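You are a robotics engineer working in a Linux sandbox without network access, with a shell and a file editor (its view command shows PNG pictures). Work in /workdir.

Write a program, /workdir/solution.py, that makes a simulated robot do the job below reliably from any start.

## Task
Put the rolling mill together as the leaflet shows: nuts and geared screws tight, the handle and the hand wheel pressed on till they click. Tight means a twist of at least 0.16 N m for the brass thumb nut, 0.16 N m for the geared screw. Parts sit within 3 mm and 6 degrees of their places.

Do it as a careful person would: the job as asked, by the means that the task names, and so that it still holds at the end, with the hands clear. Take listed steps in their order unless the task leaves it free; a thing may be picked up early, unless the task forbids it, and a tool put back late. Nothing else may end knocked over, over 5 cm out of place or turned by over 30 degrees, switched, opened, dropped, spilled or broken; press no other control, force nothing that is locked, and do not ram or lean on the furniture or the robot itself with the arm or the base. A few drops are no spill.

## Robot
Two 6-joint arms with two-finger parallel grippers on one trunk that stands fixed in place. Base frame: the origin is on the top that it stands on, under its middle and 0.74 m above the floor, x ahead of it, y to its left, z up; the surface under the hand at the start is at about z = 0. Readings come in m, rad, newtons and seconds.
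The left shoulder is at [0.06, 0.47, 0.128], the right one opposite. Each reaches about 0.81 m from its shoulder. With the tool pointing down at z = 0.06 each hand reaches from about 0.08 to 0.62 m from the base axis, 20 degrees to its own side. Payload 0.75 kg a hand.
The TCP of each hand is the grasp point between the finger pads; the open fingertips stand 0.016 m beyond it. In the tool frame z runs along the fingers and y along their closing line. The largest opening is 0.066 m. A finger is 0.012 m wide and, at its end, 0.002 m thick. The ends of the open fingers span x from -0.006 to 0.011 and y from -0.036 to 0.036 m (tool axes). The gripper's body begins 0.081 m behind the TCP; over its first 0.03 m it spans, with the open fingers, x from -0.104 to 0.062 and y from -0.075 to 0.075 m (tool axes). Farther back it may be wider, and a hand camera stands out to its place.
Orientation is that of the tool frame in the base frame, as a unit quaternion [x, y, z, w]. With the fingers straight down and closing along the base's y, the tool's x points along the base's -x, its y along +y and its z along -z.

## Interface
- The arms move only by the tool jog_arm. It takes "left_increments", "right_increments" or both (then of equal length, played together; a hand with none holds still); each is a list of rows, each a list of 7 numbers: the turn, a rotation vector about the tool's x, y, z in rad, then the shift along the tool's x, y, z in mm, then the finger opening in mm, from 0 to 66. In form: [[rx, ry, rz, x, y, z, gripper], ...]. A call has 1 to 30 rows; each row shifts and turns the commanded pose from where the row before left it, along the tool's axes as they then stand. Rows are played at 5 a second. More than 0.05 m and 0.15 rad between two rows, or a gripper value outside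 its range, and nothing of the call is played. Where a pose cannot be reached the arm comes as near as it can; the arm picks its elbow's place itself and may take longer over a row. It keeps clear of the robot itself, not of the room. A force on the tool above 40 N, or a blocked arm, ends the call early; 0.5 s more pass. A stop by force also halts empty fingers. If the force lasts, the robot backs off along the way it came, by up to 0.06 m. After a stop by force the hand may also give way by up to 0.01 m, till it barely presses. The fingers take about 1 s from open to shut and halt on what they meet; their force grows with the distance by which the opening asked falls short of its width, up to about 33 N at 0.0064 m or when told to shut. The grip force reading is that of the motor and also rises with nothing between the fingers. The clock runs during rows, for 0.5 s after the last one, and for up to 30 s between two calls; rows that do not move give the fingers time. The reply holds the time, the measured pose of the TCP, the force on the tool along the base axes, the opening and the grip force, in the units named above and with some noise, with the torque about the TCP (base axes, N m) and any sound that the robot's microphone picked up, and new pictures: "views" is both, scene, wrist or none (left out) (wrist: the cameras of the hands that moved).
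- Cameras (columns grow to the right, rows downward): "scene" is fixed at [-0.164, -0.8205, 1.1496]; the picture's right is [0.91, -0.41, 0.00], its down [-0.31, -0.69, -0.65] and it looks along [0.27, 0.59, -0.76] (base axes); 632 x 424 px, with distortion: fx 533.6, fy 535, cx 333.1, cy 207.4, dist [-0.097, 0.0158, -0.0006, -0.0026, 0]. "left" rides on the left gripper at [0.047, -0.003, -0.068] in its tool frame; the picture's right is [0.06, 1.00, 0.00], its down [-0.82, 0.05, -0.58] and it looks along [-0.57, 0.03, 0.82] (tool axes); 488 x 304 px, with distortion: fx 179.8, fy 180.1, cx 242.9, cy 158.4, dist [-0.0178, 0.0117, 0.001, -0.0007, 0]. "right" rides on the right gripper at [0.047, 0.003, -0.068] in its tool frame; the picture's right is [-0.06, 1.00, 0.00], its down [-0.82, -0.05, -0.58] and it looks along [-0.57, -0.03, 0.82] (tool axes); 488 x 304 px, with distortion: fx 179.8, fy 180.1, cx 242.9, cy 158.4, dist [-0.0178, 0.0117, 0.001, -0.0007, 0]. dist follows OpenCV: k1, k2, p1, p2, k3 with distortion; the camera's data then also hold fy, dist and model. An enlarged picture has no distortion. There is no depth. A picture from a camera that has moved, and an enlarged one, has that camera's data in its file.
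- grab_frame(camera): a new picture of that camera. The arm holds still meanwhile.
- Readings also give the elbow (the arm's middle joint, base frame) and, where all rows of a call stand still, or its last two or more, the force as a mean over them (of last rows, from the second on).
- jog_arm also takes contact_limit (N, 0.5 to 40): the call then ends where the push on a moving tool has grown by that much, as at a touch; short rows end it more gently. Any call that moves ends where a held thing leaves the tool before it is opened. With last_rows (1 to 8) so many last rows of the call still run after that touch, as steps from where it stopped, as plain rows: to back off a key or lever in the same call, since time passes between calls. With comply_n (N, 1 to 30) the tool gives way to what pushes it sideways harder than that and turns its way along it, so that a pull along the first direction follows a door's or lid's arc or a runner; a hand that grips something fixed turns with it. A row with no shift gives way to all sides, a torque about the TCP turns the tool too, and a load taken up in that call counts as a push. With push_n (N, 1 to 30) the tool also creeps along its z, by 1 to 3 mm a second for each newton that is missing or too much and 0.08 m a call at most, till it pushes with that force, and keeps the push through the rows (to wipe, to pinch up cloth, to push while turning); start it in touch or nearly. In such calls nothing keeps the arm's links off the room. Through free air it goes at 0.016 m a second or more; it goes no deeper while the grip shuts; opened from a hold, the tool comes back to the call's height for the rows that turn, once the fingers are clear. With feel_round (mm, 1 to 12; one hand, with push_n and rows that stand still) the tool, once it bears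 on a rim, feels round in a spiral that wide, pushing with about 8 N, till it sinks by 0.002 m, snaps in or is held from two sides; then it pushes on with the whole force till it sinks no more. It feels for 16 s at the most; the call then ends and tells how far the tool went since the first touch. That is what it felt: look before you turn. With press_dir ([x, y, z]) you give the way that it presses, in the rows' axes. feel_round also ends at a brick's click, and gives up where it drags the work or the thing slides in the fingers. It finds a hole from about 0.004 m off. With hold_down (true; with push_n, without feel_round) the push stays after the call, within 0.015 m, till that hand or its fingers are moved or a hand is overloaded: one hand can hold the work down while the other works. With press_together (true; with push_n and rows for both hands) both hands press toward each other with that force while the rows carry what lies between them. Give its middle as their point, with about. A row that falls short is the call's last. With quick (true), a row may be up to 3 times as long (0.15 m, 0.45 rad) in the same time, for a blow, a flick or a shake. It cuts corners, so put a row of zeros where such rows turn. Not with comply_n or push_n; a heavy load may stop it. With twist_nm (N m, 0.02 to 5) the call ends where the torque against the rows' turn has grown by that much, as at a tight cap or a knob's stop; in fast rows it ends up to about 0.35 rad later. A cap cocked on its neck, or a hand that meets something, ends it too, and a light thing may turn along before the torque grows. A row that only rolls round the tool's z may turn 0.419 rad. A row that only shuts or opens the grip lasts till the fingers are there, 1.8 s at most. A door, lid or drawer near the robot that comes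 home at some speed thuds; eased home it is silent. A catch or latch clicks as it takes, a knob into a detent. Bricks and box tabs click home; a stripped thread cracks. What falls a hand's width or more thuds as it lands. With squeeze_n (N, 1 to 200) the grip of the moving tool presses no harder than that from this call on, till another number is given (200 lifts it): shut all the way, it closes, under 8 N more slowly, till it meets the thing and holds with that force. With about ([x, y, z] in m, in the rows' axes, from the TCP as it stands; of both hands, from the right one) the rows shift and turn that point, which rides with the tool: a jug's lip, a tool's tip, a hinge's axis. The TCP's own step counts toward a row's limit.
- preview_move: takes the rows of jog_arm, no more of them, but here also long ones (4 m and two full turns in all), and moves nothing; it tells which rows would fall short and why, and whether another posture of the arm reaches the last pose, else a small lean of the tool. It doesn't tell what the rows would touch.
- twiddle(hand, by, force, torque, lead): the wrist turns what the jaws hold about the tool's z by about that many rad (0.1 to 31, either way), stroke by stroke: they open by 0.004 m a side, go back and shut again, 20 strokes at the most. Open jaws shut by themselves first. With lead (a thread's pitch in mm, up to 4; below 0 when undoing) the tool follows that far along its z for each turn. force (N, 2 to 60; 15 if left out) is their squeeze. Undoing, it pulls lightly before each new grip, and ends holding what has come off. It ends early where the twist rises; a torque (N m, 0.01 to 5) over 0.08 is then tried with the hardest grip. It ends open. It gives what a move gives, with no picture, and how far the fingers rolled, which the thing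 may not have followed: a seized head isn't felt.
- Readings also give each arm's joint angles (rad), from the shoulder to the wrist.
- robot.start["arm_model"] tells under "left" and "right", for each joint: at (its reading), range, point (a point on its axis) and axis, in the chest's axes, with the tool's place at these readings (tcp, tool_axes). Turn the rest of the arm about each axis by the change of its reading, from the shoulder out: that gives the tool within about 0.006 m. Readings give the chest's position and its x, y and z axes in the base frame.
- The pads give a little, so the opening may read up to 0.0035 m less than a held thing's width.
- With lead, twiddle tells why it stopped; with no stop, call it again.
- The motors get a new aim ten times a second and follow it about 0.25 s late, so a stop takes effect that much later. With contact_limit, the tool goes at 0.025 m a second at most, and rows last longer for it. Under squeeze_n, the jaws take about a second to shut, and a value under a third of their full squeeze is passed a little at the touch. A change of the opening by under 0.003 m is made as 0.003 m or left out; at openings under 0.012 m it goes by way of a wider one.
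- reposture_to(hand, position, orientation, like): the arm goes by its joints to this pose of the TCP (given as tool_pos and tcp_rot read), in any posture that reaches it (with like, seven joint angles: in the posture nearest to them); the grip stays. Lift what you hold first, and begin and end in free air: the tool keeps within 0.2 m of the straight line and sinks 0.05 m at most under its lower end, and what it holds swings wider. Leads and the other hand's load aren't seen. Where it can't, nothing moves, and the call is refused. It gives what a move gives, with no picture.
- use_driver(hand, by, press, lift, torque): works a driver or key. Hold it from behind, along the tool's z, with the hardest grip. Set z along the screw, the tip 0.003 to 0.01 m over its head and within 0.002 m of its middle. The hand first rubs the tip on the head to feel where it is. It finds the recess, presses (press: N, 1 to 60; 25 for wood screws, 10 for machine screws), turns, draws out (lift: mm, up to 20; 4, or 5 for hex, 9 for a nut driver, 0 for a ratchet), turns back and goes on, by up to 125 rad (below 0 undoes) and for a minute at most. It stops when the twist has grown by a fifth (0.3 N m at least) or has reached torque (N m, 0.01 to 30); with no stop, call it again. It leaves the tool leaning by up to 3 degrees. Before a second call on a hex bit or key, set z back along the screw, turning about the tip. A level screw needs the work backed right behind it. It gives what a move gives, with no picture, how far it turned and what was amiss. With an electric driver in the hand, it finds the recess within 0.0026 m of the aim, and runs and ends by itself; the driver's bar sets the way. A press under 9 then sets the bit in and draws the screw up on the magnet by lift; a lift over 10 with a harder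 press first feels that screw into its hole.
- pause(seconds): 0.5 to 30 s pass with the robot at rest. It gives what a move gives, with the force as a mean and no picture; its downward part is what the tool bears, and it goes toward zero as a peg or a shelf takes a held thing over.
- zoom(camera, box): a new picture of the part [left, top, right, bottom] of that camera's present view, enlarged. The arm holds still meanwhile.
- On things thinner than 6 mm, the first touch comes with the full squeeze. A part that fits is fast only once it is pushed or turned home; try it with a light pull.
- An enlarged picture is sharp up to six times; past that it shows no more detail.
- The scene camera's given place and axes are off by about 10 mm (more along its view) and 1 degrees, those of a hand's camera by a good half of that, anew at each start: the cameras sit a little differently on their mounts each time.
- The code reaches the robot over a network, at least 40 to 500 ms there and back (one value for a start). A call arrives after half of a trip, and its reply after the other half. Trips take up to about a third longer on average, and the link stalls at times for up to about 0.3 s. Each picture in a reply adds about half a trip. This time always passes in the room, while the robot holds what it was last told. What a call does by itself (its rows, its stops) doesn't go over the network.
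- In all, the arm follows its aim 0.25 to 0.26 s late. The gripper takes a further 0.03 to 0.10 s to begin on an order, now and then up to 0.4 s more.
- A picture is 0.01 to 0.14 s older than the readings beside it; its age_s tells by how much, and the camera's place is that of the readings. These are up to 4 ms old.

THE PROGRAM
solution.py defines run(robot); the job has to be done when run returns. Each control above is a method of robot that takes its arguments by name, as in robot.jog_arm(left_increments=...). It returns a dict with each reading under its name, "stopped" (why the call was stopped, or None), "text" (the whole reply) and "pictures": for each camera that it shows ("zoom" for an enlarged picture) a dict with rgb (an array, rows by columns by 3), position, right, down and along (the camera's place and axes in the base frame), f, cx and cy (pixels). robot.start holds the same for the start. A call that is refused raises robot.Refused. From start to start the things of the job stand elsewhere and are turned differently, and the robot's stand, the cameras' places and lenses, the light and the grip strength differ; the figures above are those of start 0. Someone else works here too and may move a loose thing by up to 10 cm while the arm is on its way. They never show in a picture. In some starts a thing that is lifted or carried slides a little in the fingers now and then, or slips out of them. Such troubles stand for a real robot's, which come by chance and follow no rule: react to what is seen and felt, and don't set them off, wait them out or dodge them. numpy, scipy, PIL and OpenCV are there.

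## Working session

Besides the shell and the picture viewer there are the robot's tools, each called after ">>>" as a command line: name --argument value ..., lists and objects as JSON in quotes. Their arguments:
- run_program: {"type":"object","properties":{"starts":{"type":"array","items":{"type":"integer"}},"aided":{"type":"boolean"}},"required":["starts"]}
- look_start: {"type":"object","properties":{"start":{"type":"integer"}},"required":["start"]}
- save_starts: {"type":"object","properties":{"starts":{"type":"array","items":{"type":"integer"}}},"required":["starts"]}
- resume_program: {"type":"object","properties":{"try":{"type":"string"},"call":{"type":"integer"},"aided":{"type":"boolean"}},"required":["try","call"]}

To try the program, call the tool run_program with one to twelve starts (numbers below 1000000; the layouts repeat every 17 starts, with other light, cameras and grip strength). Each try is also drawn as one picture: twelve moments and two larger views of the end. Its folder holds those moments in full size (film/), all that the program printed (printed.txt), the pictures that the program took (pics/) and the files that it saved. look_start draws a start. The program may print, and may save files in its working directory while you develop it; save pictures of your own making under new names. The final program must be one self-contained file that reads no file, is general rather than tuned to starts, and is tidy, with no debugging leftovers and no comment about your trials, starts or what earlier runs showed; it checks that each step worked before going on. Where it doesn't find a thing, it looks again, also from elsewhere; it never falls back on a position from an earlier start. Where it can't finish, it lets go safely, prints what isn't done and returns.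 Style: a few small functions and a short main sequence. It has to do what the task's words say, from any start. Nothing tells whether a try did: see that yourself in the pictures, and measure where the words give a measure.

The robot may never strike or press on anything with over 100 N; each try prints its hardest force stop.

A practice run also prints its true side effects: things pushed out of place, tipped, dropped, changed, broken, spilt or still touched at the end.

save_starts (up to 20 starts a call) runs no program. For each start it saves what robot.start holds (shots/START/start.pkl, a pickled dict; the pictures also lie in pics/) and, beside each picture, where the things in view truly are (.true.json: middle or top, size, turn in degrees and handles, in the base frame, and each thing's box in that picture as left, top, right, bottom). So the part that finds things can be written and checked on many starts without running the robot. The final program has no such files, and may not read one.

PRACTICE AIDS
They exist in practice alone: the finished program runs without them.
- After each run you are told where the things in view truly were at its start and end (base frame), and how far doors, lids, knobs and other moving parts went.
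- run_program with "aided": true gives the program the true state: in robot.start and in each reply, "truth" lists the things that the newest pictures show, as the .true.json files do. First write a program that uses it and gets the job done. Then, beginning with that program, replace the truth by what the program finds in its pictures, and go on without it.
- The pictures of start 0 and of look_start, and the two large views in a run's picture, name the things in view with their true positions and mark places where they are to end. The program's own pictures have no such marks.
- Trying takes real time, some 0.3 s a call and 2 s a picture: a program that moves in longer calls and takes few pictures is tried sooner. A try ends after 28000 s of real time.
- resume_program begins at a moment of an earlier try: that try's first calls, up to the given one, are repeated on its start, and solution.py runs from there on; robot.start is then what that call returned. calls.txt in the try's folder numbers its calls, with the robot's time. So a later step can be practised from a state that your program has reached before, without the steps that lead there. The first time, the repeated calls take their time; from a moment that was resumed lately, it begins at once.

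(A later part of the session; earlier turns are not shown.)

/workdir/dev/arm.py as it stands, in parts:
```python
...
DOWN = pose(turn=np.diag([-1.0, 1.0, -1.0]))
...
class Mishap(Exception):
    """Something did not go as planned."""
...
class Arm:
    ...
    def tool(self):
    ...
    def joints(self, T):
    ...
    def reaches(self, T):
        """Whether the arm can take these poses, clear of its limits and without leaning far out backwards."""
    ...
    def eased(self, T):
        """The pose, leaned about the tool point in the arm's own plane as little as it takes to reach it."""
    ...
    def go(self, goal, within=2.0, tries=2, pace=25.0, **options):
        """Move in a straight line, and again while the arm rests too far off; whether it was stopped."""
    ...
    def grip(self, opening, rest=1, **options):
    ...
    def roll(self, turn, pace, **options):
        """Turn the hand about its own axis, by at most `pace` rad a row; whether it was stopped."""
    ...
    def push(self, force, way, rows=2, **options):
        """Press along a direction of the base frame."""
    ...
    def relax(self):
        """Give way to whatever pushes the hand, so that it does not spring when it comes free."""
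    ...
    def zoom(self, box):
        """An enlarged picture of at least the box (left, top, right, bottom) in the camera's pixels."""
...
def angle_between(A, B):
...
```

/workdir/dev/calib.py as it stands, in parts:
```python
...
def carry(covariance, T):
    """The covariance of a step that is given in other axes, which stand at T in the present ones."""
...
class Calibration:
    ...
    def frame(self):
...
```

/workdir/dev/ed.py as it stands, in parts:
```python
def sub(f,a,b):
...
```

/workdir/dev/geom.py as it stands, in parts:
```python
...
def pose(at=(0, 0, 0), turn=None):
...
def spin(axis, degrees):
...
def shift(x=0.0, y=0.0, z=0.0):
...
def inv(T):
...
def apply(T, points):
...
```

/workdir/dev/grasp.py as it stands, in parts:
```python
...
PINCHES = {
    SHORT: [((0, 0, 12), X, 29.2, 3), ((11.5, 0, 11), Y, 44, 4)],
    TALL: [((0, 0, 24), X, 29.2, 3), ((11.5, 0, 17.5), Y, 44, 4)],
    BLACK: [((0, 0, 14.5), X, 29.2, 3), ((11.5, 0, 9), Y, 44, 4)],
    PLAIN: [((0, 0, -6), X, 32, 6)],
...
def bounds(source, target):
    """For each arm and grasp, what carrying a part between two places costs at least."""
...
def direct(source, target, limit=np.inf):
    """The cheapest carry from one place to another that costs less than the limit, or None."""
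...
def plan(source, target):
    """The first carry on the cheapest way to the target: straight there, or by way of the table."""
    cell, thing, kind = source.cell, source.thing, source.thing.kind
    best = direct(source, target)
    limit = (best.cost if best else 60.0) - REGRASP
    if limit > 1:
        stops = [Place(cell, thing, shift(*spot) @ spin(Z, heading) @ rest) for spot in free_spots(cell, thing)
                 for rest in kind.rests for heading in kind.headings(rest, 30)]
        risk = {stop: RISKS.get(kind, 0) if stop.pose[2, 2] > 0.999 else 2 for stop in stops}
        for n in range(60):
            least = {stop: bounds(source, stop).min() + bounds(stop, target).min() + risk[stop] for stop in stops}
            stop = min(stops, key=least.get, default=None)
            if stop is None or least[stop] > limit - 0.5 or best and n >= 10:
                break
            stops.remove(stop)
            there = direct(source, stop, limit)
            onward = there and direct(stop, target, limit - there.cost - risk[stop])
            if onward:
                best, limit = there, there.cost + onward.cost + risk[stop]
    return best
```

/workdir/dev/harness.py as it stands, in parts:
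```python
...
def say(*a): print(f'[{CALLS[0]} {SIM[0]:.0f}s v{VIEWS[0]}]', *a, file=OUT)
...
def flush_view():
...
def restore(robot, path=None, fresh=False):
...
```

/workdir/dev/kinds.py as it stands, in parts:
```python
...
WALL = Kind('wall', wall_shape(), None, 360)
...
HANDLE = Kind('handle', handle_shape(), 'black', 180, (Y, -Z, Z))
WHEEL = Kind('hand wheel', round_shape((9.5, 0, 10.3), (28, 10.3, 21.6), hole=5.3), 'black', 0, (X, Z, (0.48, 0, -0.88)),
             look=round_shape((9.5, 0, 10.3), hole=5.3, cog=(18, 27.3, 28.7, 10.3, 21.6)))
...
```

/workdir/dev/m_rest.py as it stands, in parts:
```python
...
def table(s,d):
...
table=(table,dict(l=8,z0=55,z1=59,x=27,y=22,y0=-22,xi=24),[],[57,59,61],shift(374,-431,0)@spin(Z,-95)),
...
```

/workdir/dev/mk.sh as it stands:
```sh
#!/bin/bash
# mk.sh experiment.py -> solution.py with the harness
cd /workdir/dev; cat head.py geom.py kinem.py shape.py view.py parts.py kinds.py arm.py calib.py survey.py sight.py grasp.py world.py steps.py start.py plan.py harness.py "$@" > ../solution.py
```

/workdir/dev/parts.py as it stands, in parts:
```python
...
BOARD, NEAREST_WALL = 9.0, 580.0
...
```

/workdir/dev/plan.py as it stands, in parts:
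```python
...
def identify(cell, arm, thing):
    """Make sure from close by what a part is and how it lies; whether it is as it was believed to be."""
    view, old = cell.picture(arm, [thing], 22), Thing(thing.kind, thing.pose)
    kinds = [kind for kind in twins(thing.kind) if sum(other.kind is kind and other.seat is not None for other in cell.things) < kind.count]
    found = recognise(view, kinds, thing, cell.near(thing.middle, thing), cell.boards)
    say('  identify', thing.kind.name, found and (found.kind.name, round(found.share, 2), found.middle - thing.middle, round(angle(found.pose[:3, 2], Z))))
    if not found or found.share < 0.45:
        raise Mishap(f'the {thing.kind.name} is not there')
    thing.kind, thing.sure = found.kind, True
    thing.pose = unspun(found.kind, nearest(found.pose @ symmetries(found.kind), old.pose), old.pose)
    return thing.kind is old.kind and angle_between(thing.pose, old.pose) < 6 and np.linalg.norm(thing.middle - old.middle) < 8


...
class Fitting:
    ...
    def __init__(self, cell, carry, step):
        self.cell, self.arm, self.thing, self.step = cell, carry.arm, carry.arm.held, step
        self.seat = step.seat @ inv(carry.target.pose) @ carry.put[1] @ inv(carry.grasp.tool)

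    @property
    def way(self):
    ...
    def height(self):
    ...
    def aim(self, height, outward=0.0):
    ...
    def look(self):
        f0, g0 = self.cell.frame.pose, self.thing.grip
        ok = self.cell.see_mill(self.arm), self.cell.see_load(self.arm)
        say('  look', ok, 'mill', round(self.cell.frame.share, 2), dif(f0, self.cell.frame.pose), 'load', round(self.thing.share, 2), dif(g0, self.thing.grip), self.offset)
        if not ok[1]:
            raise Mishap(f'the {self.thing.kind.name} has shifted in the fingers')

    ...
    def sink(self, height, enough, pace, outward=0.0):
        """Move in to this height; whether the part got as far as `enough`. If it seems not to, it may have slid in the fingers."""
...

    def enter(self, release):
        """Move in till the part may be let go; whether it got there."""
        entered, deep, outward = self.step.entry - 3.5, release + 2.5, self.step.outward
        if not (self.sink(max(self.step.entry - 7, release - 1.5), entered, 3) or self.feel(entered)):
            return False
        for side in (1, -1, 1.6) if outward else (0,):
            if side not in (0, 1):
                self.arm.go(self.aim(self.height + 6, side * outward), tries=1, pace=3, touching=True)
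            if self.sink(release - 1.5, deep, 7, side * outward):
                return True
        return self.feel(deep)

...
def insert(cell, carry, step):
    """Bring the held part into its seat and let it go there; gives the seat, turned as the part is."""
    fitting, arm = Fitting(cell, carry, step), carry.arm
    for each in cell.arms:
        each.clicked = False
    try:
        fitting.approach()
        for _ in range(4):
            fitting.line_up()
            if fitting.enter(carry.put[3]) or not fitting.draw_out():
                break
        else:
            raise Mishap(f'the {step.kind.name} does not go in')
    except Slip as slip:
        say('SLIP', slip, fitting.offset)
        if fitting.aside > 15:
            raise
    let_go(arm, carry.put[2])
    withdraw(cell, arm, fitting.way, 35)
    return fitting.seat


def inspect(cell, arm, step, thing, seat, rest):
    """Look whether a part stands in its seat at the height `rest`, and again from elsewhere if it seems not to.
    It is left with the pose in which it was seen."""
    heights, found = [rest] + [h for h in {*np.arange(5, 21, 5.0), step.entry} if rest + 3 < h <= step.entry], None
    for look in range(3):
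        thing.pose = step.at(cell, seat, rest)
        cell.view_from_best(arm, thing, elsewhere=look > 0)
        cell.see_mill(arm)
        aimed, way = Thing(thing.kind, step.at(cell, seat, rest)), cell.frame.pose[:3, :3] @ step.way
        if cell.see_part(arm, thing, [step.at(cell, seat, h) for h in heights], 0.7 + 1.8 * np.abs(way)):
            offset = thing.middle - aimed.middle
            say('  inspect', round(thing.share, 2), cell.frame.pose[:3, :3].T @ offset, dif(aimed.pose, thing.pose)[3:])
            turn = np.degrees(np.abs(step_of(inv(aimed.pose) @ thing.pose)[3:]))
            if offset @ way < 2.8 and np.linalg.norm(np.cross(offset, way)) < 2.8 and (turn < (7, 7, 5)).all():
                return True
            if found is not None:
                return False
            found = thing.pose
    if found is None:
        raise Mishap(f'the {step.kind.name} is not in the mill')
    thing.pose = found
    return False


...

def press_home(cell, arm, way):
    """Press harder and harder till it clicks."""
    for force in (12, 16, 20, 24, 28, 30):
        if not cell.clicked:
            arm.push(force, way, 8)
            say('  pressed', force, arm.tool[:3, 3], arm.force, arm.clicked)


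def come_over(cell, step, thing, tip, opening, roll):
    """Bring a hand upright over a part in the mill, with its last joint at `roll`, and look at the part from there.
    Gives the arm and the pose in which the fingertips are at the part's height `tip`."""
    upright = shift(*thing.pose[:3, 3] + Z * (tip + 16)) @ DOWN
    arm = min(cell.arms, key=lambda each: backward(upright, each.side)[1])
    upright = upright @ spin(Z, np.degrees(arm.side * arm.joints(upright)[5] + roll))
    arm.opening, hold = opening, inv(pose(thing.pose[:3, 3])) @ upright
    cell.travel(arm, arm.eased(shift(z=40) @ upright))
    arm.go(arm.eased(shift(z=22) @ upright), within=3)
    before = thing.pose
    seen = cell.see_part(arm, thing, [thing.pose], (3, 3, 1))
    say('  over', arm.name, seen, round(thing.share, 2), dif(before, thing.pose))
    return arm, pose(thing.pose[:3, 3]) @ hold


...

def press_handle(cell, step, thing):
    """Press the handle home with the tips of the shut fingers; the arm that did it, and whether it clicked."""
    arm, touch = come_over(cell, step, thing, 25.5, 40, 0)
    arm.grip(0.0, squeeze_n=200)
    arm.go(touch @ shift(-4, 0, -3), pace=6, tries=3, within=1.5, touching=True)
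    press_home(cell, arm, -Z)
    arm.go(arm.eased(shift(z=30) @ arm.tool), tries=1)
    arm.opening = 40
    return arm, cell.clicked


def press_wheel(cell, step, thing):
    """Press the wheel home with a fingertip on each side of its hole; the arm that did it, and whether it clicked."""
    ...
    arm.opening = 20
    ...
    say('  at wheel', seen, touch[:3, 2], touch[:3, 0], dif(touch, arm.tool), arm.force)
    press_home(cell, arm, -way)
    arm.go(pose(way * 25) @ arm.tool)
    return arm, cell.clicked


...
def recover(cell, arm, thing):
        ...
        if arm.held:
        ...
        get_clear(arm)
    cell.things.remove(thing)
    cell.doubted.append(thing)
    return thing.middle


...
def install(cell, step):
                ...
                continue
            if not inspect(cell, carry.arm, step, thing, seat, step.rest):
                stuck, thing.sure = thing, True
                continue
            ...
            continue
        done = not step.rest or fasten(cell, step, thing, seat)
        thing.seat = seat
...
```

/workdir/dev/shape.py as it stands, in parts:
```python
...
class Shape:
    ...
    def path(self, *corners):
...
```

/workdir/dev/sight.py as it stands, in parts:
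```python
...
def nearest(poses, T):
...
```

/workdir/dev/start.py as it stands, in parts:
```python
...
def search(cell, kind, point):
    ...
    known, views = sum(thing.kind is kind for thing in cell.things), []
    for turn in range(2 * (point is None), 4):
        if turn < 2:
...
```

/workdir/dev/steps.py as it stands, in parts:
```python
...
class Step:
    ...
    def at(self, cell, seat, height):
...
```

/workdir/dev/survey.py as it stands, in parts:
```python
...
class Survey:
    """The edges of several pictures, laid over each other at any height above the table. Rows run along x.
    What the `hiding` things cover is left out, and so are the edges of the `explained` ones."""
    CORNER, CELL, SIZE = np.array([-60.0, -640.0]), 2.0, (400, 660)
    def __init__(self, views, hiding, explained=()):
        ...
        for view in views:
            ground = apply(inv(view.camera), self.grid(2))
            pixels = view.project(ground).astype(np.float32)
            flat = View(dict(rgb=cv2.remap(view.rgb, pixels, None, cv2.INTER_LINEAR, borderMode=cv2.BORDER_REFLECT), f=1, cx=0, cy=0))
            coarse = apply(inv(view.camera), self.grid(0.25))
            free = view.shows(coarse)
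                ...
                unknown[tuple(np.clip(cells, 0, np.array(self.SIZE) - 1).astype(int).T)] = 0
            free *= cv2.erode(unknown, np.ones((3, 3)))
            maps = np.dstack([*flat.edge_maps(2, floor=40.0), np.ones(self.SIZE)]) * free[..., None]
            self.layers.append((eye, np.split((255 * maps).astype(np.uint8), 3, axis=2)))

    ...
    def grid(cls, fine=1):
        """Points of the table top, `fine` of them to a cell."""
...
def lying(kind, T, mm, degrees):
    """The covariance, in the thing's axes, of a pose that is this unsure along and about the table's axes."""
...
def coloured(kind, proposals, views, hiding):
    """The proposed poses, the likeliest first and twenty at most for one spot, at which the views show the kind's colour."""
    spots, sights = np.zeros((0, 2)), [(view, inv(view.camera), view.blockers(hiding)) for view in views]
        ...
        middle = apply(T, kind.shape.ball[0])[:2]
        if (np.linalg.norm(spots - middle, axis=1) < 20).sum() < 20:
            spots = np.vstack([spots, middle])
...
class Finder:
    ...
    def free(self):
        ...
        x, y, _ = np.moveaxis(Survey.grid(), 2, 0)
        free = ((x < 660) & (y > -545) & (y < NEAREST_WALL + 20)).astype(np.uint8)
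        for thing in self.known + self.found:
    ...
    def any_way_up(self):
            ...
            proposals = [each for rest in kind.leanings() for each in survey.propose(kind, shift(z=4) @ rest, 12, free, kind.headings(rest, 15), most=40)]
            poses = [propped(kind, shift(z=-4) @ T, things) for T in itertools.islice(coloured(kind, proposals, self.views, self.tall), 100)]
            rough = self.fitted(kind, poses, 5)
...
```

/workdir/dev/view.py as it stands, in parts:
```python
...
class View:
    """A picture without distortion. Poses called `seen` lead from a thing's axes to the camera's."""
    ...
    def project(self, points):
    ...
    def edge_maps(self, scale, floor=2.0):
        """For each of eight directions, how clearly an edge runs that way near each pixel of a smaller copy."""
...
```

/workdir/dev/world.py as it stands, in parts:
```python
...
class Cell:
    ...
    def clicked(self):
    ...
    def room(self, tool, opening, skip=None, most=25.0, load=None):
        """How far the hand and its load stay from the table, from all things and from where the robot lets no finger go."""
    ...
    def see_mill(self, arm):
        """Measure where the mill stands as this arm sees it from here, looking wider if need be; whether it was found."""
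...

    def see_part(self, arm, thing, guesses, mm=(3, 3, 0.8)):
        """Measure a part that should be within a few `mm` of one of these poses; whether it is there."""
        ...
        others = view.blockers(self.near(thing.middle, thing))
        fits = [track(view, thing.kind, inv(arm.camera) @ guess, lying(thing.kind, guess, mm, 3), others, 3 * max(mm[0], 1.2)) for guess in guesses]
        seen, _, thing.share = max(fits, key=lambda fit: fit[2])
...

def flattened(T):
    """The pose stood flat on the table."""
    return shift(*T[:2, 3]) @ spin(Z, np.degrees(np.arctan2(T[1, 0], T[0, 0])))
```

```bash
cd /workdir/runs; for d in 023_start*; do echo $d; grep -E "at wheel|pressed" $d/out.txt | sed -E 's/ +/ /g' | cut -c1-170 | tail -5; done; cat /workdir/dev/t18.py /workdir/dev/t19.py /workdir/dev/t16.py
```

```text
023_start20
[860 1808s v217] pressed 20 [305.13 38.98 214. ] [ 0.6 -0.6 21.4] True
[894 1880s v228] at wheel True [ 0. 0.82 -0.57] [ 0.01 -0.57 -0.82] [ 1.2 0.4 -1.7 0.2 -0.1 -0.1] [-2. -2.2 1.4]
[895 1882s v228] pressed 12 [312.87 -62.84 60.76] [ -4.1 -15.8 1.4] False
[896 1884s v228] pressed 16 [313.68 -62.23 60.35] [ -5.5 -19.1 2. ] False
[897 1887s v228] pressed 20 [316.68 -61.51 54.76] [ -7.5 -25.1 1.5] True
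023_start21
[979 2205s v258] pressed 16 [ 336.39 -114.63 62.48] [ -7.4 -19.4 5.1] False
[980 2208s v258] pressed 20 [ 337.1 -114.32 62.43] [ -9.9 -21.9 7.5] False
[981 2210s v258] pressed 24 [ 337.48 -114.04 62.4 ] [-11.9 -26.2 9.8] False
[982 2213s v258] pressed 28 [ 338.76 -113.6 63.1 ] [-11.1 -31.2 13.3] False
[983 2214s v258] pressed 30 [ 338.85 -113.78 62.17] [-4.4 -7.6 4.9] True
023_start22
[994 1867s v277] pressed 30 [310.64 -68.1 66.75] [-10.7 -33.4 7.3] False
[1003 1880s v280] at wheel True [ 0.04 0.82 -0.57] [-0.02 -0.57 -0.82] [ 1.6 -0.4 -1.9 0.1 0. -0. ] [-2. -2.1 1.6]
[1004 1882s v280] pressed 12 [301.35 -71.42 57.74] [ -4.3 -15.6 0.5] False
[1005 1885s v280] pressed 16 [301.92 -70.78 55.9 ] [ -6.4 -18.3 1.4] False
[1006 1887s v280] pressed 20 [302.17 -70.06 53.23] [ -9.1 -25.2 1.9] True
023_start23
[954 1976s v242] pressed 16 [370.88 -37.94 58.99] [ -1.3 -22.9 8.6] False
[955 1979s v242] pressed 20 [371.35 -37.38 59.18] [ -3.7 -27.8 10.9] False
[956 1981s v242] pressed 24 [371.48 -36.94 59.26] [ -4.8 -33.5 12.4] False
[957 1983s v242] pressed 28 [371.12 -38.08 59.57] [-3.4 -5.2 4.8] False
[958 1985s v242] pressed 30 [373.95 -35.76 60.08] [-0.3 -0.1 1.4] False
023_start25
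[842 1977s v219] pressed 12 [314.95 -95.93 66.8 ] [ -0.7 -13.1 2.4] False
[843 1980s v219] pressed 16 [318.08 -95.26 65.62] [ -2. -18.8 4.3] False
[844 1982s v219] pressed 20 [318.65 -95.23 65.65] [ -5.6 -24. 7.1] False
[845 1985s v219] pressed 24 [318.94 -95.16 65.38] [ -8.3 -28.6 10.1] False
[846 1988s v219] pressed 28 [319.23 -94.62 64.99] [ -8.9 -30.9 9.1] True
023_start26
[891 1837s v221] pressed 16 [314.96 43.96 214.87] [ 1.1 -3.3 17.8] False
[892 1840s v221] pressed 20 [314.86 43.66 213.99] [ 0.5 -3.2 21.5] True
[926 1913s v232] at wheel True [ 0. 0.82 -0.57] [-0.01 -0.57 -0.82] [-1. 1.3 -2.5 -0.2 -0.1 -0.2] [-0.7 -1.3 0.7]
[927 1915s v232] pressed 12 [322.54 -56.39 61.15] [ -3.6 -14.9 3.4] False
[928 1918s v232] pressed 16 [325.84 -55.83 61.16] [ -3.8 -19.6 4.3] True
023_start27
[902 1823s v223] pressed 20 [322.9 56.95 213.48] [-0.5 -0.5 23.2] False
[903 1825s v223] pressed 24 [322.5 57.08 212.64] [-1.6 0.9 27.6] True
[936 1891s v234] at wheel True [-0.02 0.82 -0.57] [ 0.01 -0.57 -0.82] [ 2.3 -0.5 -3. 0.3 0.1 0.2] [-1.9 -2.9 0.8]
[937 1893s v234] pressed 12 [337.47 -44.53 61.14] [ -5.3 -14.8 3.3] False
[938 1896s v234] pressed 16 [339.63 -43.91 60.79] [ -6. -18.9 5.1] True
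023_start28
023_start29
[962 1842s v240] pressed 20 [294.1 42.61 214.36] [ 0.1 -1.5 22.2] False
[963 1844s v240] pressed 24 [293.69 42.73 213.33] [ 0.3 -0.4 28. ] True
[994 1903s v251] at wheel True [-0.04 0.82 -0.57] [ 0.03 -0.57 -0.82] [ 0.9 0.4 -1.9 0.1 -0. 0. ] [-2. -2.4 1.6]
[995 1905s v251] pressed 12 [306.44 -58.01 61.22] [ -3.6 -14.8 3.2] False
[996 1908s v251] pressed 16 [310.01 -56.8 61.59] [ -4.6 -20. 7.7] True
023_start31
[860 1761s v222] pressed 20 [299.79 37.18 213.68] [ 0. -0.1 23. ] False
[861 1764s v222] pressed 24 [299.59 37.31 212.93] [ 0. 0.9 26.5] True
[891 1824s v233] at wheel True [-0. 0.82 -0.57] [-0. -0.57 -0.82] [ 1.9 -0.2 -0.8 0.3 0.4 -0.2] [-2.8 -1.8 2. ]
[892 1827s v233] pressed 12 [307.4 -63.63 60.85] [ -4.7 -14.3 3.9] False
[893 1829s v233] pressed 16 [308.47 -62.84 60.89] [ -3.9 -16.8 5.9] True
023_start32
023_start33
[819 1646s v210] pressed 24 [308.2 14.74 212.81] [ 1.5 -0.8 28.2] True
[850 1710s v220] at wheel True [ 0.01 0.71 -0.71] [-0.01 -0.71 -0.71] [ 1.9 0.7 -1.4 0.1 -0.1 -0.1] [-2.5 -3.5 0.8]
[851 1712s v220] pressed 12 [315.52 -84.51 63.38] [ -2.5 -14.6 2.2] False
[852 1714s v220] pressed 16 [317.28 -83.81 63.25] [ -4.7 -19.4 4.1] False
[853 1717s v220] pressed 20 [320.01 -83.67 63.31] [ -5.5 -20.5 7.7] True
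from lib import *
import resource
c=cell_from('/workdir/runs/023_start22/cp_start.pkl',5)
true=[t for t in loadview('023_22',165).things if t.kind is TABLE][0]
print(true.pose.round(2), true.middle)
for a,b in ((16,39),(116,139),(140,163)):
    V=[loadview('023_22',k) for k in range(a,b+1)]
    f=Finder(V,[TABLE],c.things,c.boards,())
    print('weigh at truth',weigh(TABLE,true.pose,lying(TABLE,true.pose,2,3),V,f.tall).share,[int(v.has_colour(TABLE,inv(v.camera)@true.pose,v.blockers(f.tall))) for v in V if v.shows(apply(inv(v.camera),true.middle))])
    things, hiding = f.known, [thing for thing in f.tall if thing.kind is not FRAME]
    t=time.time(); survey = Survey(V, hiding, [thing for thing in things if thing not in hiding]); free=f.free(); kind=TABLE
    proposals = [each for rest in kind.leanings() for each in survey.propose(kind, shift(z=4) @ rest, 12, free, kind.headings(rest, 15), most=40)]
    proposals.sort(key=lambda e:-e[0]); print(len(proposals),time.time()-t,'top',proposals[0][0],proposals[100][0],proposals[300][0])
    err=lambda T:(np.linalg.norm(apply(T,kind.shape.ball[0])-true.middle).round(),min(angle_between(T@S,true.pose) for S in symmetries(kind)).round())
    print([(k,round(float(s),2),*map(float,err(T))) for k,(s,T) in enumerate(proposals) if err(T)[0]<14 and err(T)[1]<30][:10])
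    poses=[propped(kind, shift(z=-4) @ T, things) for T in itertools.islice(coloured(kind, proposals, V, f.tall), 100)]
    print([(k,*map(float,err(T)),round(weigh(kind, T, lying(kind, T, 3, 7), V, f.tall, reach=8).share,2)) for k,T in enumerate(poses) if err(T)[0]<20 and err(T)[1]<30][:10])
    print('rss',resource.getrusage(0).ru_maxrss//1024)
from lib import *
import resource
rss('import')
c=cell_from('/workdir/runs/023_start22/cp_start.pkl',5)
V=[loadview('023_22',k) for k in range(16,40)]; rss('views')
s=Survey(V,[c.frame]); rss('survey'); del s; rss('del')
fx,wall=find_fixtures(V,c.frame); rss('fixtures')
f=Finder(V,[k for k in PARTS for _ in range(k.count)],[t for t in c.things if t.kind not in PARTS],c.boards,())
f.in_holders(); rss('holders'); f.at_rest(); rss('rest')
kind=TABLE; things, hiding = f.known+f.found, [thing for thing in f.tall if thing.kind is not FRAME]
survey = Survey(V, hiding, [thing for thing in things if thing not in hiding]); free=f.free()
proposals = [each for rest in kind.leanings() for each in survey.propose(kind, shift(z=4) @ rest, 12, free, kind.headings(rest, 15), most=40)]
proposals.sort(key=lambda e:-e[0]); rss('odd'); spots=[]
for s,T in proposals[:200]:
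    m=apply(T,kind.shape.ball[0])
    for e in spots:
        if np.linalg.norm(e[0][:2]-m[:2])<25: e[2]+=1; break
    else: spots.append([m.round(),round(float(s),2),1])
print(spots)
"""t16.py run start ...: find_fixtures and find_parts on the overview of a run"""
from lib import *
run=sys.argv[1]
for n in map(int,sys.argv[2:]):
    ks=sorted(int(os.path.basename(f)[:3]) for f in glob.glob(f'/workdir/runs/{run}_start{n}/views/*.pkl'))
    V=[loadview(f'{run}_{n}',k) for k in ks]
    last=max(k for k,v in enumerate(V) if round(v.f)!=320); O=V[last+1:]
    c=[t for t in truth(n) if 'frame' in t['name']][0]['centre']; v=V[last]
    poses=[inv(v.camera)@shift(1000*c[0],1000*c[1])@spin(Z,h) for h in range(0,360,4)]
    fits=[v.fit(FRAME.shape,s,spread(10,3),[v.arm.fingers()]) for _,s in match(v,FRAME.shape,poses,30,[v.arm.fingers()],scale=2)[:10]]
    seen,_,share=max(fits,key=lambda f:f[2]); frame=Thing(FRAME,flattened(v.camera@seen))
    t=time.time(); fx,wall=find_fixtures(O,frame)
    print(n,len(O),round(share,2),[(f.kind.name,f.pose[:2,3].round().tolist(),round(f.share,2)) for f in fx],wall,round(time.time()-t),flush=True)
    if os.environ.get('P'):
        known=[Thing(ROBOT,np.eye(4)),Thing(WALL,shift(y=wall)),frame]+fx; t=time.time()
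        found=find_parts(O,[k for k in PARTS for _ in range(k.count)],known,fx[:2],())
        pickle.dump([(f.kind.name,f.pose,f.share,f.evidence) for f in found],open(f'/tmp/det/{n}_0.pkl','wb'))
        tr=np.array([1000*np.array(x['centre']) for x in truth(n)])
        print('  parts',len(found),round(time.time()-t),[(f.kind.name,round(f.share,2),round(np.linalg.norm(tr-f.middle,axis=1).min())) for f in found if f.share<0.62 or np.linalg.norm(tr-f.middle,axis=1).min()>9],flush=True)
```

```bash
cd /workdir/dev; cat > x5.py <<'EOF'

def run(robot):
    try:
        cell = restore(robot, ('023', '18'))
        arm = cell.arms[1]; arm.opening = 0.0; arm.parked = False
        way = cell.frame.pose[:3, 0]
        say('at', arm.tool[:3, 3], arm.force, arm.width, way)
        for force in (8, 12, 16, 20, 24):
            if not cell.clicked:
                arm.push(force, -way, 8, comply_n=2)
                say('  pressed', force, arm.tool[:3, 3], arm.tool[:3, 2], arm.force, arm.clicked, arm.width)
        arm.zoom([0, 0, 488, 304])
        arm.grip(66.0)
        arm.go(shift(z=40) @ arm.tool)
        flush_view()
    except Exception:
        import traceback; say(traceback.format_exc()[-900:]); flush_view()
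EOF
./mk.sh x5.py; grep -n -E "^ *(899|90[0-7])\b" ../runs/023_start23/calls.txt | cut -c1-200
```

```text
899:899 1862.1 s jog_arm
900:900 1865.1 s jog_arm
901:901 1866.7 s jog_arm
902:902 1868.1 s jog_arm
903:903 1870.1 s jog_arm
904:904 1875.2 s jog_arm
905:905 1875.6 s zoom
906:906 1876.3 s zoom
907:907 1882.0 s jog_arm
```

>>> resume_program --try "023_start23" --call 901 --aided true

```text
start 23: the program ran to its end; ended at 1880 s after 8 calls; force stops 0; side effects: none; picture: runs/025_start23/film.png
truly, at the start (base frame, m): mill frame middle [0.295, 0.039, 0.073], turned -64.0 degrees; short bronze bearing middle [0.324, 0.526, 0.011], turned 91.0 degrees; tall bronze bearing middle [0.399, 0.462, 0.023], turned -39.0 degrees; short bronze bearing middle [0.192, 0.488, 0.011], turned -158.0 degrees; tall bronze bearing middle [0.296, 0.272, 0.027], turned 120.0 degrees; black pressure block middle [0.537, 0.33, 0.009], turned 87.0 degrees; plain roller middle [0.383, 0.304, 0.032], turned -180.0 degrees; grooved roller middle [0.445, 0.317, 0.032], turned -180.0 degrees; gear guard middle [0.276, 0.413, 0.058], turned -90.0 degrees; feed table middle [0.335, -0.421, 0.033], turned -170.0 degrees; red bridge middle [0.429, -0.175, 0.03], turned -90.0 degrees; mill washer middle [0.278, -0.215, 0.018], turned -90.0 degrees; mill washer middle [0.236, -0.215, 0.018], turned -90.0 degrees; brass gear middle [0.141, -0.334, 0.015], turned 125.0 degrees; brass thumb nut middle [0.444, 0.104, 0.007], turned 68.0 degrees; geared screw middle [0.512, -0.241, 0.026], turned 82.0 degrees
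truly, at the end (base frame, m): mill frame middle [0.295, 0.039, 0.073], turned -64.0 degrees; short bronze bearing middle [0.316, -0.005, 0.045], turned 116.0 degrees; tall bronze bearing middle [0.316, -0.005, 0.074], turned -64.0 degrees; tall bronze bearing middle [0.274, 0.082, 0.074], turned -64.0 degrees; black pressure block middle [0.316, -0.004, 0.1], turned 116.0 degrees; plain roller middle [0.298, 0.034, 0.057], turned -154.0 degrees; grooved roller middle [0.292, 0.046, 0.09], turned -154.0 degrees; gear guard middle [0.262, 0.106, 0.063], turned -64.0 degrees; feed table middle [0.258, 0.02, 0.047], turned 116.0 degrees; red bridge middle [0.296, 0.039, 0.139], turned -64.0 degrees; mill washer middle [0.34, 0.007, 0.129], turned -64.0 degrees; mill washer middle [0.251, 0.07, 0.129], turned -48.0 degrees; brass gear middle [0.296, 0.038, 0.165], turned -22.0 degrees; brass thumb nut middle [0.251, 0.07, 0.137], turned 20.0 degrees; geared screw middle [0.317, -0.005, 0.136], turned 112.0 degrees; brass thumb nut middle [0.34, 0.007, 0.137], turned 7.0 degrees
```

```bash
cd /workdir/dev; cat ../runs/025_start23/out.txt | cut -c1-300
```

```text
[885 0s v0] at [328.87 -45.19  65.63] [-2.3 -3.7 -0.3] 54.699999999999996 [ 0.42 -0.91 -0.  ]
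[886 1869s v0]    > jog_arm 
[886 1869s v0]   pressed 8 [329.37 -42.68  65.16] [ 0.2   0.36 -0.91] [-2.1 -9.4  2. ] False 54.699999999999996
[887 1871s v0]    > jog_arm 
[887 1871s v0]   pressed 12 [329.03 -42.28  64.94] [ 0.21  0.35 -0.91] [ -0.4 -12.5   0. ] False 54.699999999999996
[888 1873s v0]    > jog_arm 
[888 1873s v0]   pressed 16 [328.8  -41.83  64.94] [ 0.22  0.33 -0.92] [  2.6 -17.    0.7] False 54.699999999999996
[889 1876s v0]    > jog_arm 
[889 1876s v0]   pressed 20 [327.52 -41.23  64.78] [ 0.24  0.31 -0.92] [  5.1 -19.7  -2.6] False 54.699999999999996
[890 1877s v0]    > jog_arm heard: snap stops so far: 1 stopped in row 6 (right hand): the arm was blocked; the commanded pose is now the measured one
[890 1877s v0]   pressed 24 [326.64 -40.07  65.02] [ 0.25  0.3  -0.92] [-0.3  0.8 -1. ] True 55.1
```

```bash
cd /workdir/dev; mkdir -p old/v24; cp *.py old/v24/ 2>/dev/null; cat > /tmp/e.py <<'EOF'
import sys; sys.path.insert(0,'/workdir/dev')
from ed import sub
# wheel in the grip
sub('plan.py','''def press_home(cell, arm, way):
    """Press harder and harder till it clicks."""
    for force in (12, 16, 20, 24, 28, 30):
        if not cell.clicked:
            arm.push(force, way, 8)
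            say('  pressed', force, arm.tool[:3, 3], arm.force, arm.clicked)
''','''def press_home(cell, arm, way, **options):
    """Press harder and harder till it clicks, or till the hand has gone too far for that."""
    start = arm.tool[:3, 3]
    for force in (12, 16, 20, 24, 27, 30):
        if not cell.clicked and np.linalg.norm(arm.tool[:3, 3] - start) < 12:
            arm.push(force, way, 8, **options)
            say('  pressed', force, arm.tool[:3, 3], arm.force, arm.clicked)
''')
sub('plan.py','''    press_home(cell, arm, -way)
''','''    press_home(cell, arm, -way, comply_n=2)
''')
sub('plan.py','''            raise Mishap(f'the {step.kind.name} does not go in')
''','''            raise Mishap(f'the {step.kind.name} does not go in')
        if step.kind is WHEEL and fitting.height < step.rest + 4:
            press_home(cell, arm, -fitting.way, comply_n=2)
            arm.relax()
''')
sub('plan.py','''            if not inspect(cell, carry.arm, step, thing, seat, step.rest):
''','''            rest = 0 if step.kind is WHEEL and cell.clicked else step.rest
            if not inspect(cell, carry.arm, step, thing, seat, rest):
''')
sub('plan.py','done = not step.rest or fasten','done = not rest or fasten')
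# handle
sub('plan.py','''    upright = upright @ spin(Z, np.degrees(arm.side * arm.joints(upright)[5] + roll))
''','''    upright = upright @ spin(Z, np.degrees(arm.side * arm.joints(upright)[5] + roll))
    if step.kind.turn:
        upright = nearest([pose(upright[:3, 3], flattened(thing.pose)[:3, :3]) @ DOWN @ spin(Z, turn) for turn in (0, 180)], upright)
''')
sub('plan.py','''def press_handle(cell, step, thing):
    """Press the handle home with the tips of the shut fingers; the arm that did it, and whether it clicked."""
    arm, touch = come_over(cell, step, thing, 25.5, 40, 0)
''','''def square_handle(cell, arm, thing, touch):
    """Turn the loose handle by its hub till its bar lies along the mill."""
    for _ in range(3):
        if not (cell.see_mill(arm) and cell.see_part(arm, thing, [flattened(thing.pose, thing.pose[2, 3])], (2, 2, 1), (1, 1, 5))):
            return
        turn = (heading_of(inv(cell.frame.pose) @ thing.pose) + 90) % 180 - 90
        say('  handle turn', round(turn, 1), round(thing.share, 2), round(cell.frame.share, 2))
        if abs(turn) < 2:
            return
        arm.go(shift(z=-8) @ touch, within=1.2, tries=3, pace=6)
        arm.grip(0.0, squeeze_n=15)
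        arm.roll(np.radians(turn), 0.05)
        arm.grip(40, squeeze_n=200)
        arm.go(arm.eased(shift(z=22) @ touch), within=3)
        thing.pose = thing.pose @ spin(Z, -turn)


def press_handle(cell, step, thing):
    """Press the handle home with the tips of the shut fingers; the arm that did it, and whether it clicked."""
    arm, touch = come_over(cell, step, thing, 25.5, 40, 0)
    if not cell.clicked:
        square_handle(cell, arm, thing, touch)
''')
sub('world.py','''def flattened(T):
    """The pose stood flat on the table."""
    return shift(*T[:2, 3]) @ spin(Z, np.degrees(np.arctan2(T[1, 0], T[0, 0])))
''','''def heading_of(T):
    return np.degrees(np.arctan2(T[1, 0], T[0, 0]))


def flattened(T, z=0.0):
    """The pose stood upright at this height."""
    return shift(*T[:2, 3], z) @ spin(Z, heading_of(T))
''')
sub('world.py','guesses, mm=(3, 3, 0.8)):','guesses, mm=(3, 3, 0.8), degrees=3):')
sub('world.py','lying(thing.kind, guess, mm, 3)','lying(thing.kind, guess, mm, degrees)')
sub('plan.py','''[step.at(cell, seat, h) for h in heights], 0.7 + 1.8 * np.abs(way)):''','''[step.at(cell, seat, h) for h in heights], 0.7 + 1.8 * np.abs(way), (1, 1, 3) if step.kind is HANDLE else 3):''')
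# swing check
sub('plan.py','''        self.seat = step.seat @ inv(carry.target.pose) @ carry.put[1] @ inv(carry.grasp.tool)
''','''        self.seat = step.seat @ inv(carry.target.pose) @ carry.put[1] @ inv(carry.grasp.tool)
        self.planned, self.release = carry.put[1], carry.put[3]
''')
sub('plan.py','''        if not ok[1]:
            raise''','''        last = self.aim(self.release)
        if not ok[1] or angle_between(last, self.planned) > 8 and (
                not self.arm.reaches(last) or self.cell.room(last, self.arm.width + 4, most=2) < -2):
            raise''')
sub('plan.py','''    def enter(self, release):
        """Move in till the part may be let go; whether it got there."""
        entered, deep, outward = self.step.entry - 3.5, release + 2.5, self.step.outward
        if not (self.sink(max(self.step.entry - 7, release - 1.5), entered, 3)''','''    def enter(self):
        """Move in till the part may be let go; whether it got there."""
        entered, deep, outward = self.step.entry - 3.5, self.release + 2.5, self.step.outward
        if not (self.sink(max(self.step.entry - 7, self.release - 1.5), entered, 3)''')
sub('plan.py','if self.sink(release - 1.5, deep','if self.sink(self.release - 1.5, deep')
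sub('plan.py','fitting.enter(carry.put[3])','fitting.enter()')
# doubts
sub('plan.py','''    if not found or found.share < 0.45:
''','''    thing.share = found.share if found else 0.0
    if thing.share < 0.45:
''')
sub('plan.py','''    cell.things.remove(thing)
    cell.doubted.append(thing)
    return thing.middle''','''    cell.things.remove(thing)
    if thing.share < 0.65:
        cell.doubted.append(thing)
    return thing.middle''')
# pinches and the fallback
sub('grasp.py','((11.5, 0, 11), Y, 44, 4)],','((11.5, 0, 11), Y, 44, 4), ((0, 12, 11), Z, 22, 3)],')
sub('grasp.py','((11.5, 0, 17.5), Y, 44, 4)],','((11.5, 0, 17.5), Y, 44, 4), ((0, 12, 17.5), Z, 35, 3)],')
sub('grasp.py','((11.5, 0, 9), Y, 44, 4)],','((11.5, 0, 9), Y, 44, 4), ((0, 12, 9), Z, 18, 3)],')
sub('grasp.py','''    """The first carry on the cheapest way to the target: straight there, or by way of the table."""''','''    """The first carry on the cheapest way to the target: straight there, or by way of the table.
    Where no whole way is found, any carry to a free spot."""''')
sub('grasp.py','''                best, limit = there, there.cost + onward.cost + risk[stop]
    return best''','''                best, limit = there, there.cost + onward.cost + risk[stop]
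        if not best:
            stops = sorted(risk, key=lambda stop: bounds(source, stop).min() + risk[stop] + 0.1 * min(bounds(stop, target).min(), 60))
            best = next(filter(None, (direct(source, stop) for stop in stops[:30])), None)
    return best''')
# survey: homography, back wall
sub('survey.py','''            ground = apply(inv(view.camera), self.grid(2))
            pixels = view.project(ground).astype(np.float32)
            flat = View(dict(rgb=cv2.remap(view.rgb, pixels, None, cv2.INTER_LINEAR, borderMode=cv2.BORDER_REFLECT), f=1, cx=0, cy=0))
''','''            lens, step = np.array([[view.f, 0, view.centre[0]], [0, view.f, view.centre[1]], [0, 0, 1]]), self.CELL / 2
            ground = np.c_[[0, step, 0, 0], [step, 0, 0, 0], [*self.CORNER + step / 2, 0, 1]]
            flat = cv2.warpPerspective(view.rgb, lens @ inv(view.camera)[:3] @ ground, (2 * self.SIZE[1], 2 * self.SIZE[0]),
                                       flags=cv2.INTER_LINEAR | cv2.WARP_INVERSE_MAP, borderMode=cv2.BORDER_REFLECT)
            edges = View(dict(rgb=flat, f=1, cx=0, cy=0)).edge_maps(2, floor=40.0)
''')
sub('survey.py','''            free *= cv2.erode(unknown, np.ones((3, 3)))
            maps = np.dstack([*flat.edge_maps(2, floor=40.0), np.ones(self.SIZE)]) * free[..., None]
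''','''            if explained:
                unknown[(cv2.blur(edges[0], (1, 61)) > 0.4) | (cv2.blur(edges[4], (61, 1)) > 0.4)] = 0
            free *= cv2.erode(unknown, np.ones((3, 3)))
            maps = np.dstack([*edges, np.ones(self.SIZE, np.float32)]) * free[..., None]
''')
sub('survey.py','''What the `hiding` things cover is left out, and so are the edges of the `explained` ones."""''','''What the `hiding` things cover is left out, and so are the edges of the `explained` ones and, with them, of the table."""''')
sub('survey.py','free = ((x < 660) & (y > -545) & (y < NEAREST_WALL + 20)).astype(np.uint8)',
 '''back, side = (max(thing.pose[k, 3] for thing in self.known if thing.kind is WALL) for k in (0, 1))
        free = ((x < back - 10) & (y > -550) & (y < side - 8)).astype(np.uint8)''')
sub('survey.py','twenty at most','eight at most')
sub('survey.py','< 20).sum() < 20:','< 20).sum() < 8:')
sub('survey.py','self.tall), 100)]','self.tall), 150)]')
sub('start.py','for turn in range(2 * (point is None), 4):','for turn in range(2 * (point is None), 5):')
EOF
python3 /tmp/e.py; python3 mos.py 023 28 20 >/dev/null 2>&1; cat mos.py; ls /workdir/pics | head -30
```

```text
"""mos.py run N...: mosaic of the overview"""
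from lib import *
ims=[]
for n in sys.argv[2:]:
    d=glob.glob(f'/workdir/runs/*{sys.argv[1]}_start{n}')[0]; acc=0;w=0
    for k in range(14,42):
        if not os.path.exists(f'{d}/views/{k:03d}.pkl'): continue
        v=loadview(f'{sys.argv[1]}_{n}',k)
        if abs(v.f-323)>5 or not any(t.kind is UNSEEN for t in v.things): continue
        gx,gy=np.meshgrid(np.arange(-150,850,3.),np.arange(-750,750,3.),indexing='ij'); P=apply(inv(v.camera),np.dstack([gx,gy,0*gx]))
        u=v.project(P).astype(np.float32); m=v.shows(P)*np.clip(np.minimum(np.minimum(u[...,0],488-u[...,0]),np.minimum(u[...,1],230-u[...,1])),0.01,200)**3
        acc=acc+cv2.remap(v.rgb,u,None,cv2.INTER_LINEAR)*m[...,None]; w=w+m
    im=(255*(acc/(w[...,None]+1e-9)/255)**.7).astype(np.uint8)
    for x in range(-100,850,100): cv2.putText(im,str(x),(0,(x+150)//3+4),0,.35,(255,0,255),1); im[(x+150)//3,::6]=(255,0,255)
    for y in range(-700,750,100): cv2.putText(im,str(y//100),((y+750)//3-5,10),0,.35,(255,0,255),1); im[::6,(y+750)//3]=(255,0,255)
    cv2.putText(im,n,(30,30),0,.6,(255,255,0),2); ims.append(im)
ims+=[0*ims[0]]*(-len(ims)%3)
cv2.imwrite('/workdir/pics/m.png',np.vstack([np.hstack(ims[i:i+3]) for i in range(0,len(ims),3)])[...,::-1])
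black.png
gear.png
grooved.png
guard.png
leaf.png
m.png
m0.png
m1.png
m2.png
m3.png
nut.png
plain.png
screw.png
short.png
sv0.png
sv1.png
sv10.png
sv11.png
sv12.png
sv13.png
sv14.png
sv2.png
sv3.png
sv4.png
sv5.png
sv6.png
sv7.png
sv8.png
sv9.png
table.png
```

View /workdir/runs/023_start28/film.png

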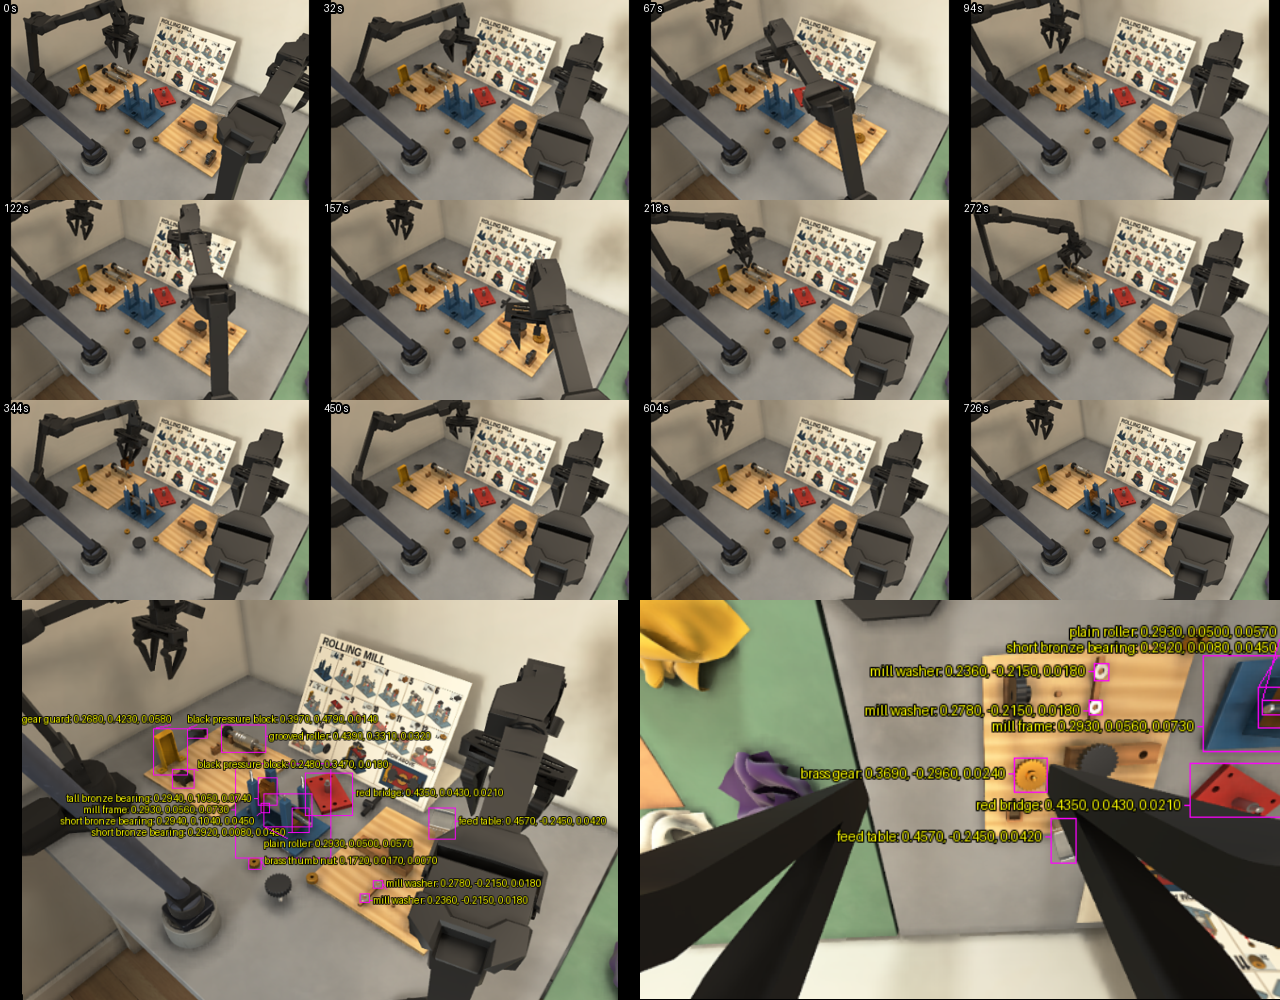

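```bash
cd /workdir/dev; export OMP_NUM_THREADS=1 OPENBLAS_NUM_THREADS=1; python3 mos.py 023 28 20 21 25 26 33; grep -h "wall" ../runs/023_start*/out.txt | grep -v world | cut -c1-60
```

```text
[85 154s v39] wall 647.0
[83 150s v39] wall 595.0
[84 146s v39] wall 649.0
[84 141s v39] wall 639.0
[83 164s v39] wall 593.0
[83 137s v39] wall 645.0
[83 138s v39] wall 647.0
[83 157s v39] wall 645.0
[83 146s v39] wall 645.0
[83 137s v39] wall 645.0
[83 136s v39] wall 647.0
```

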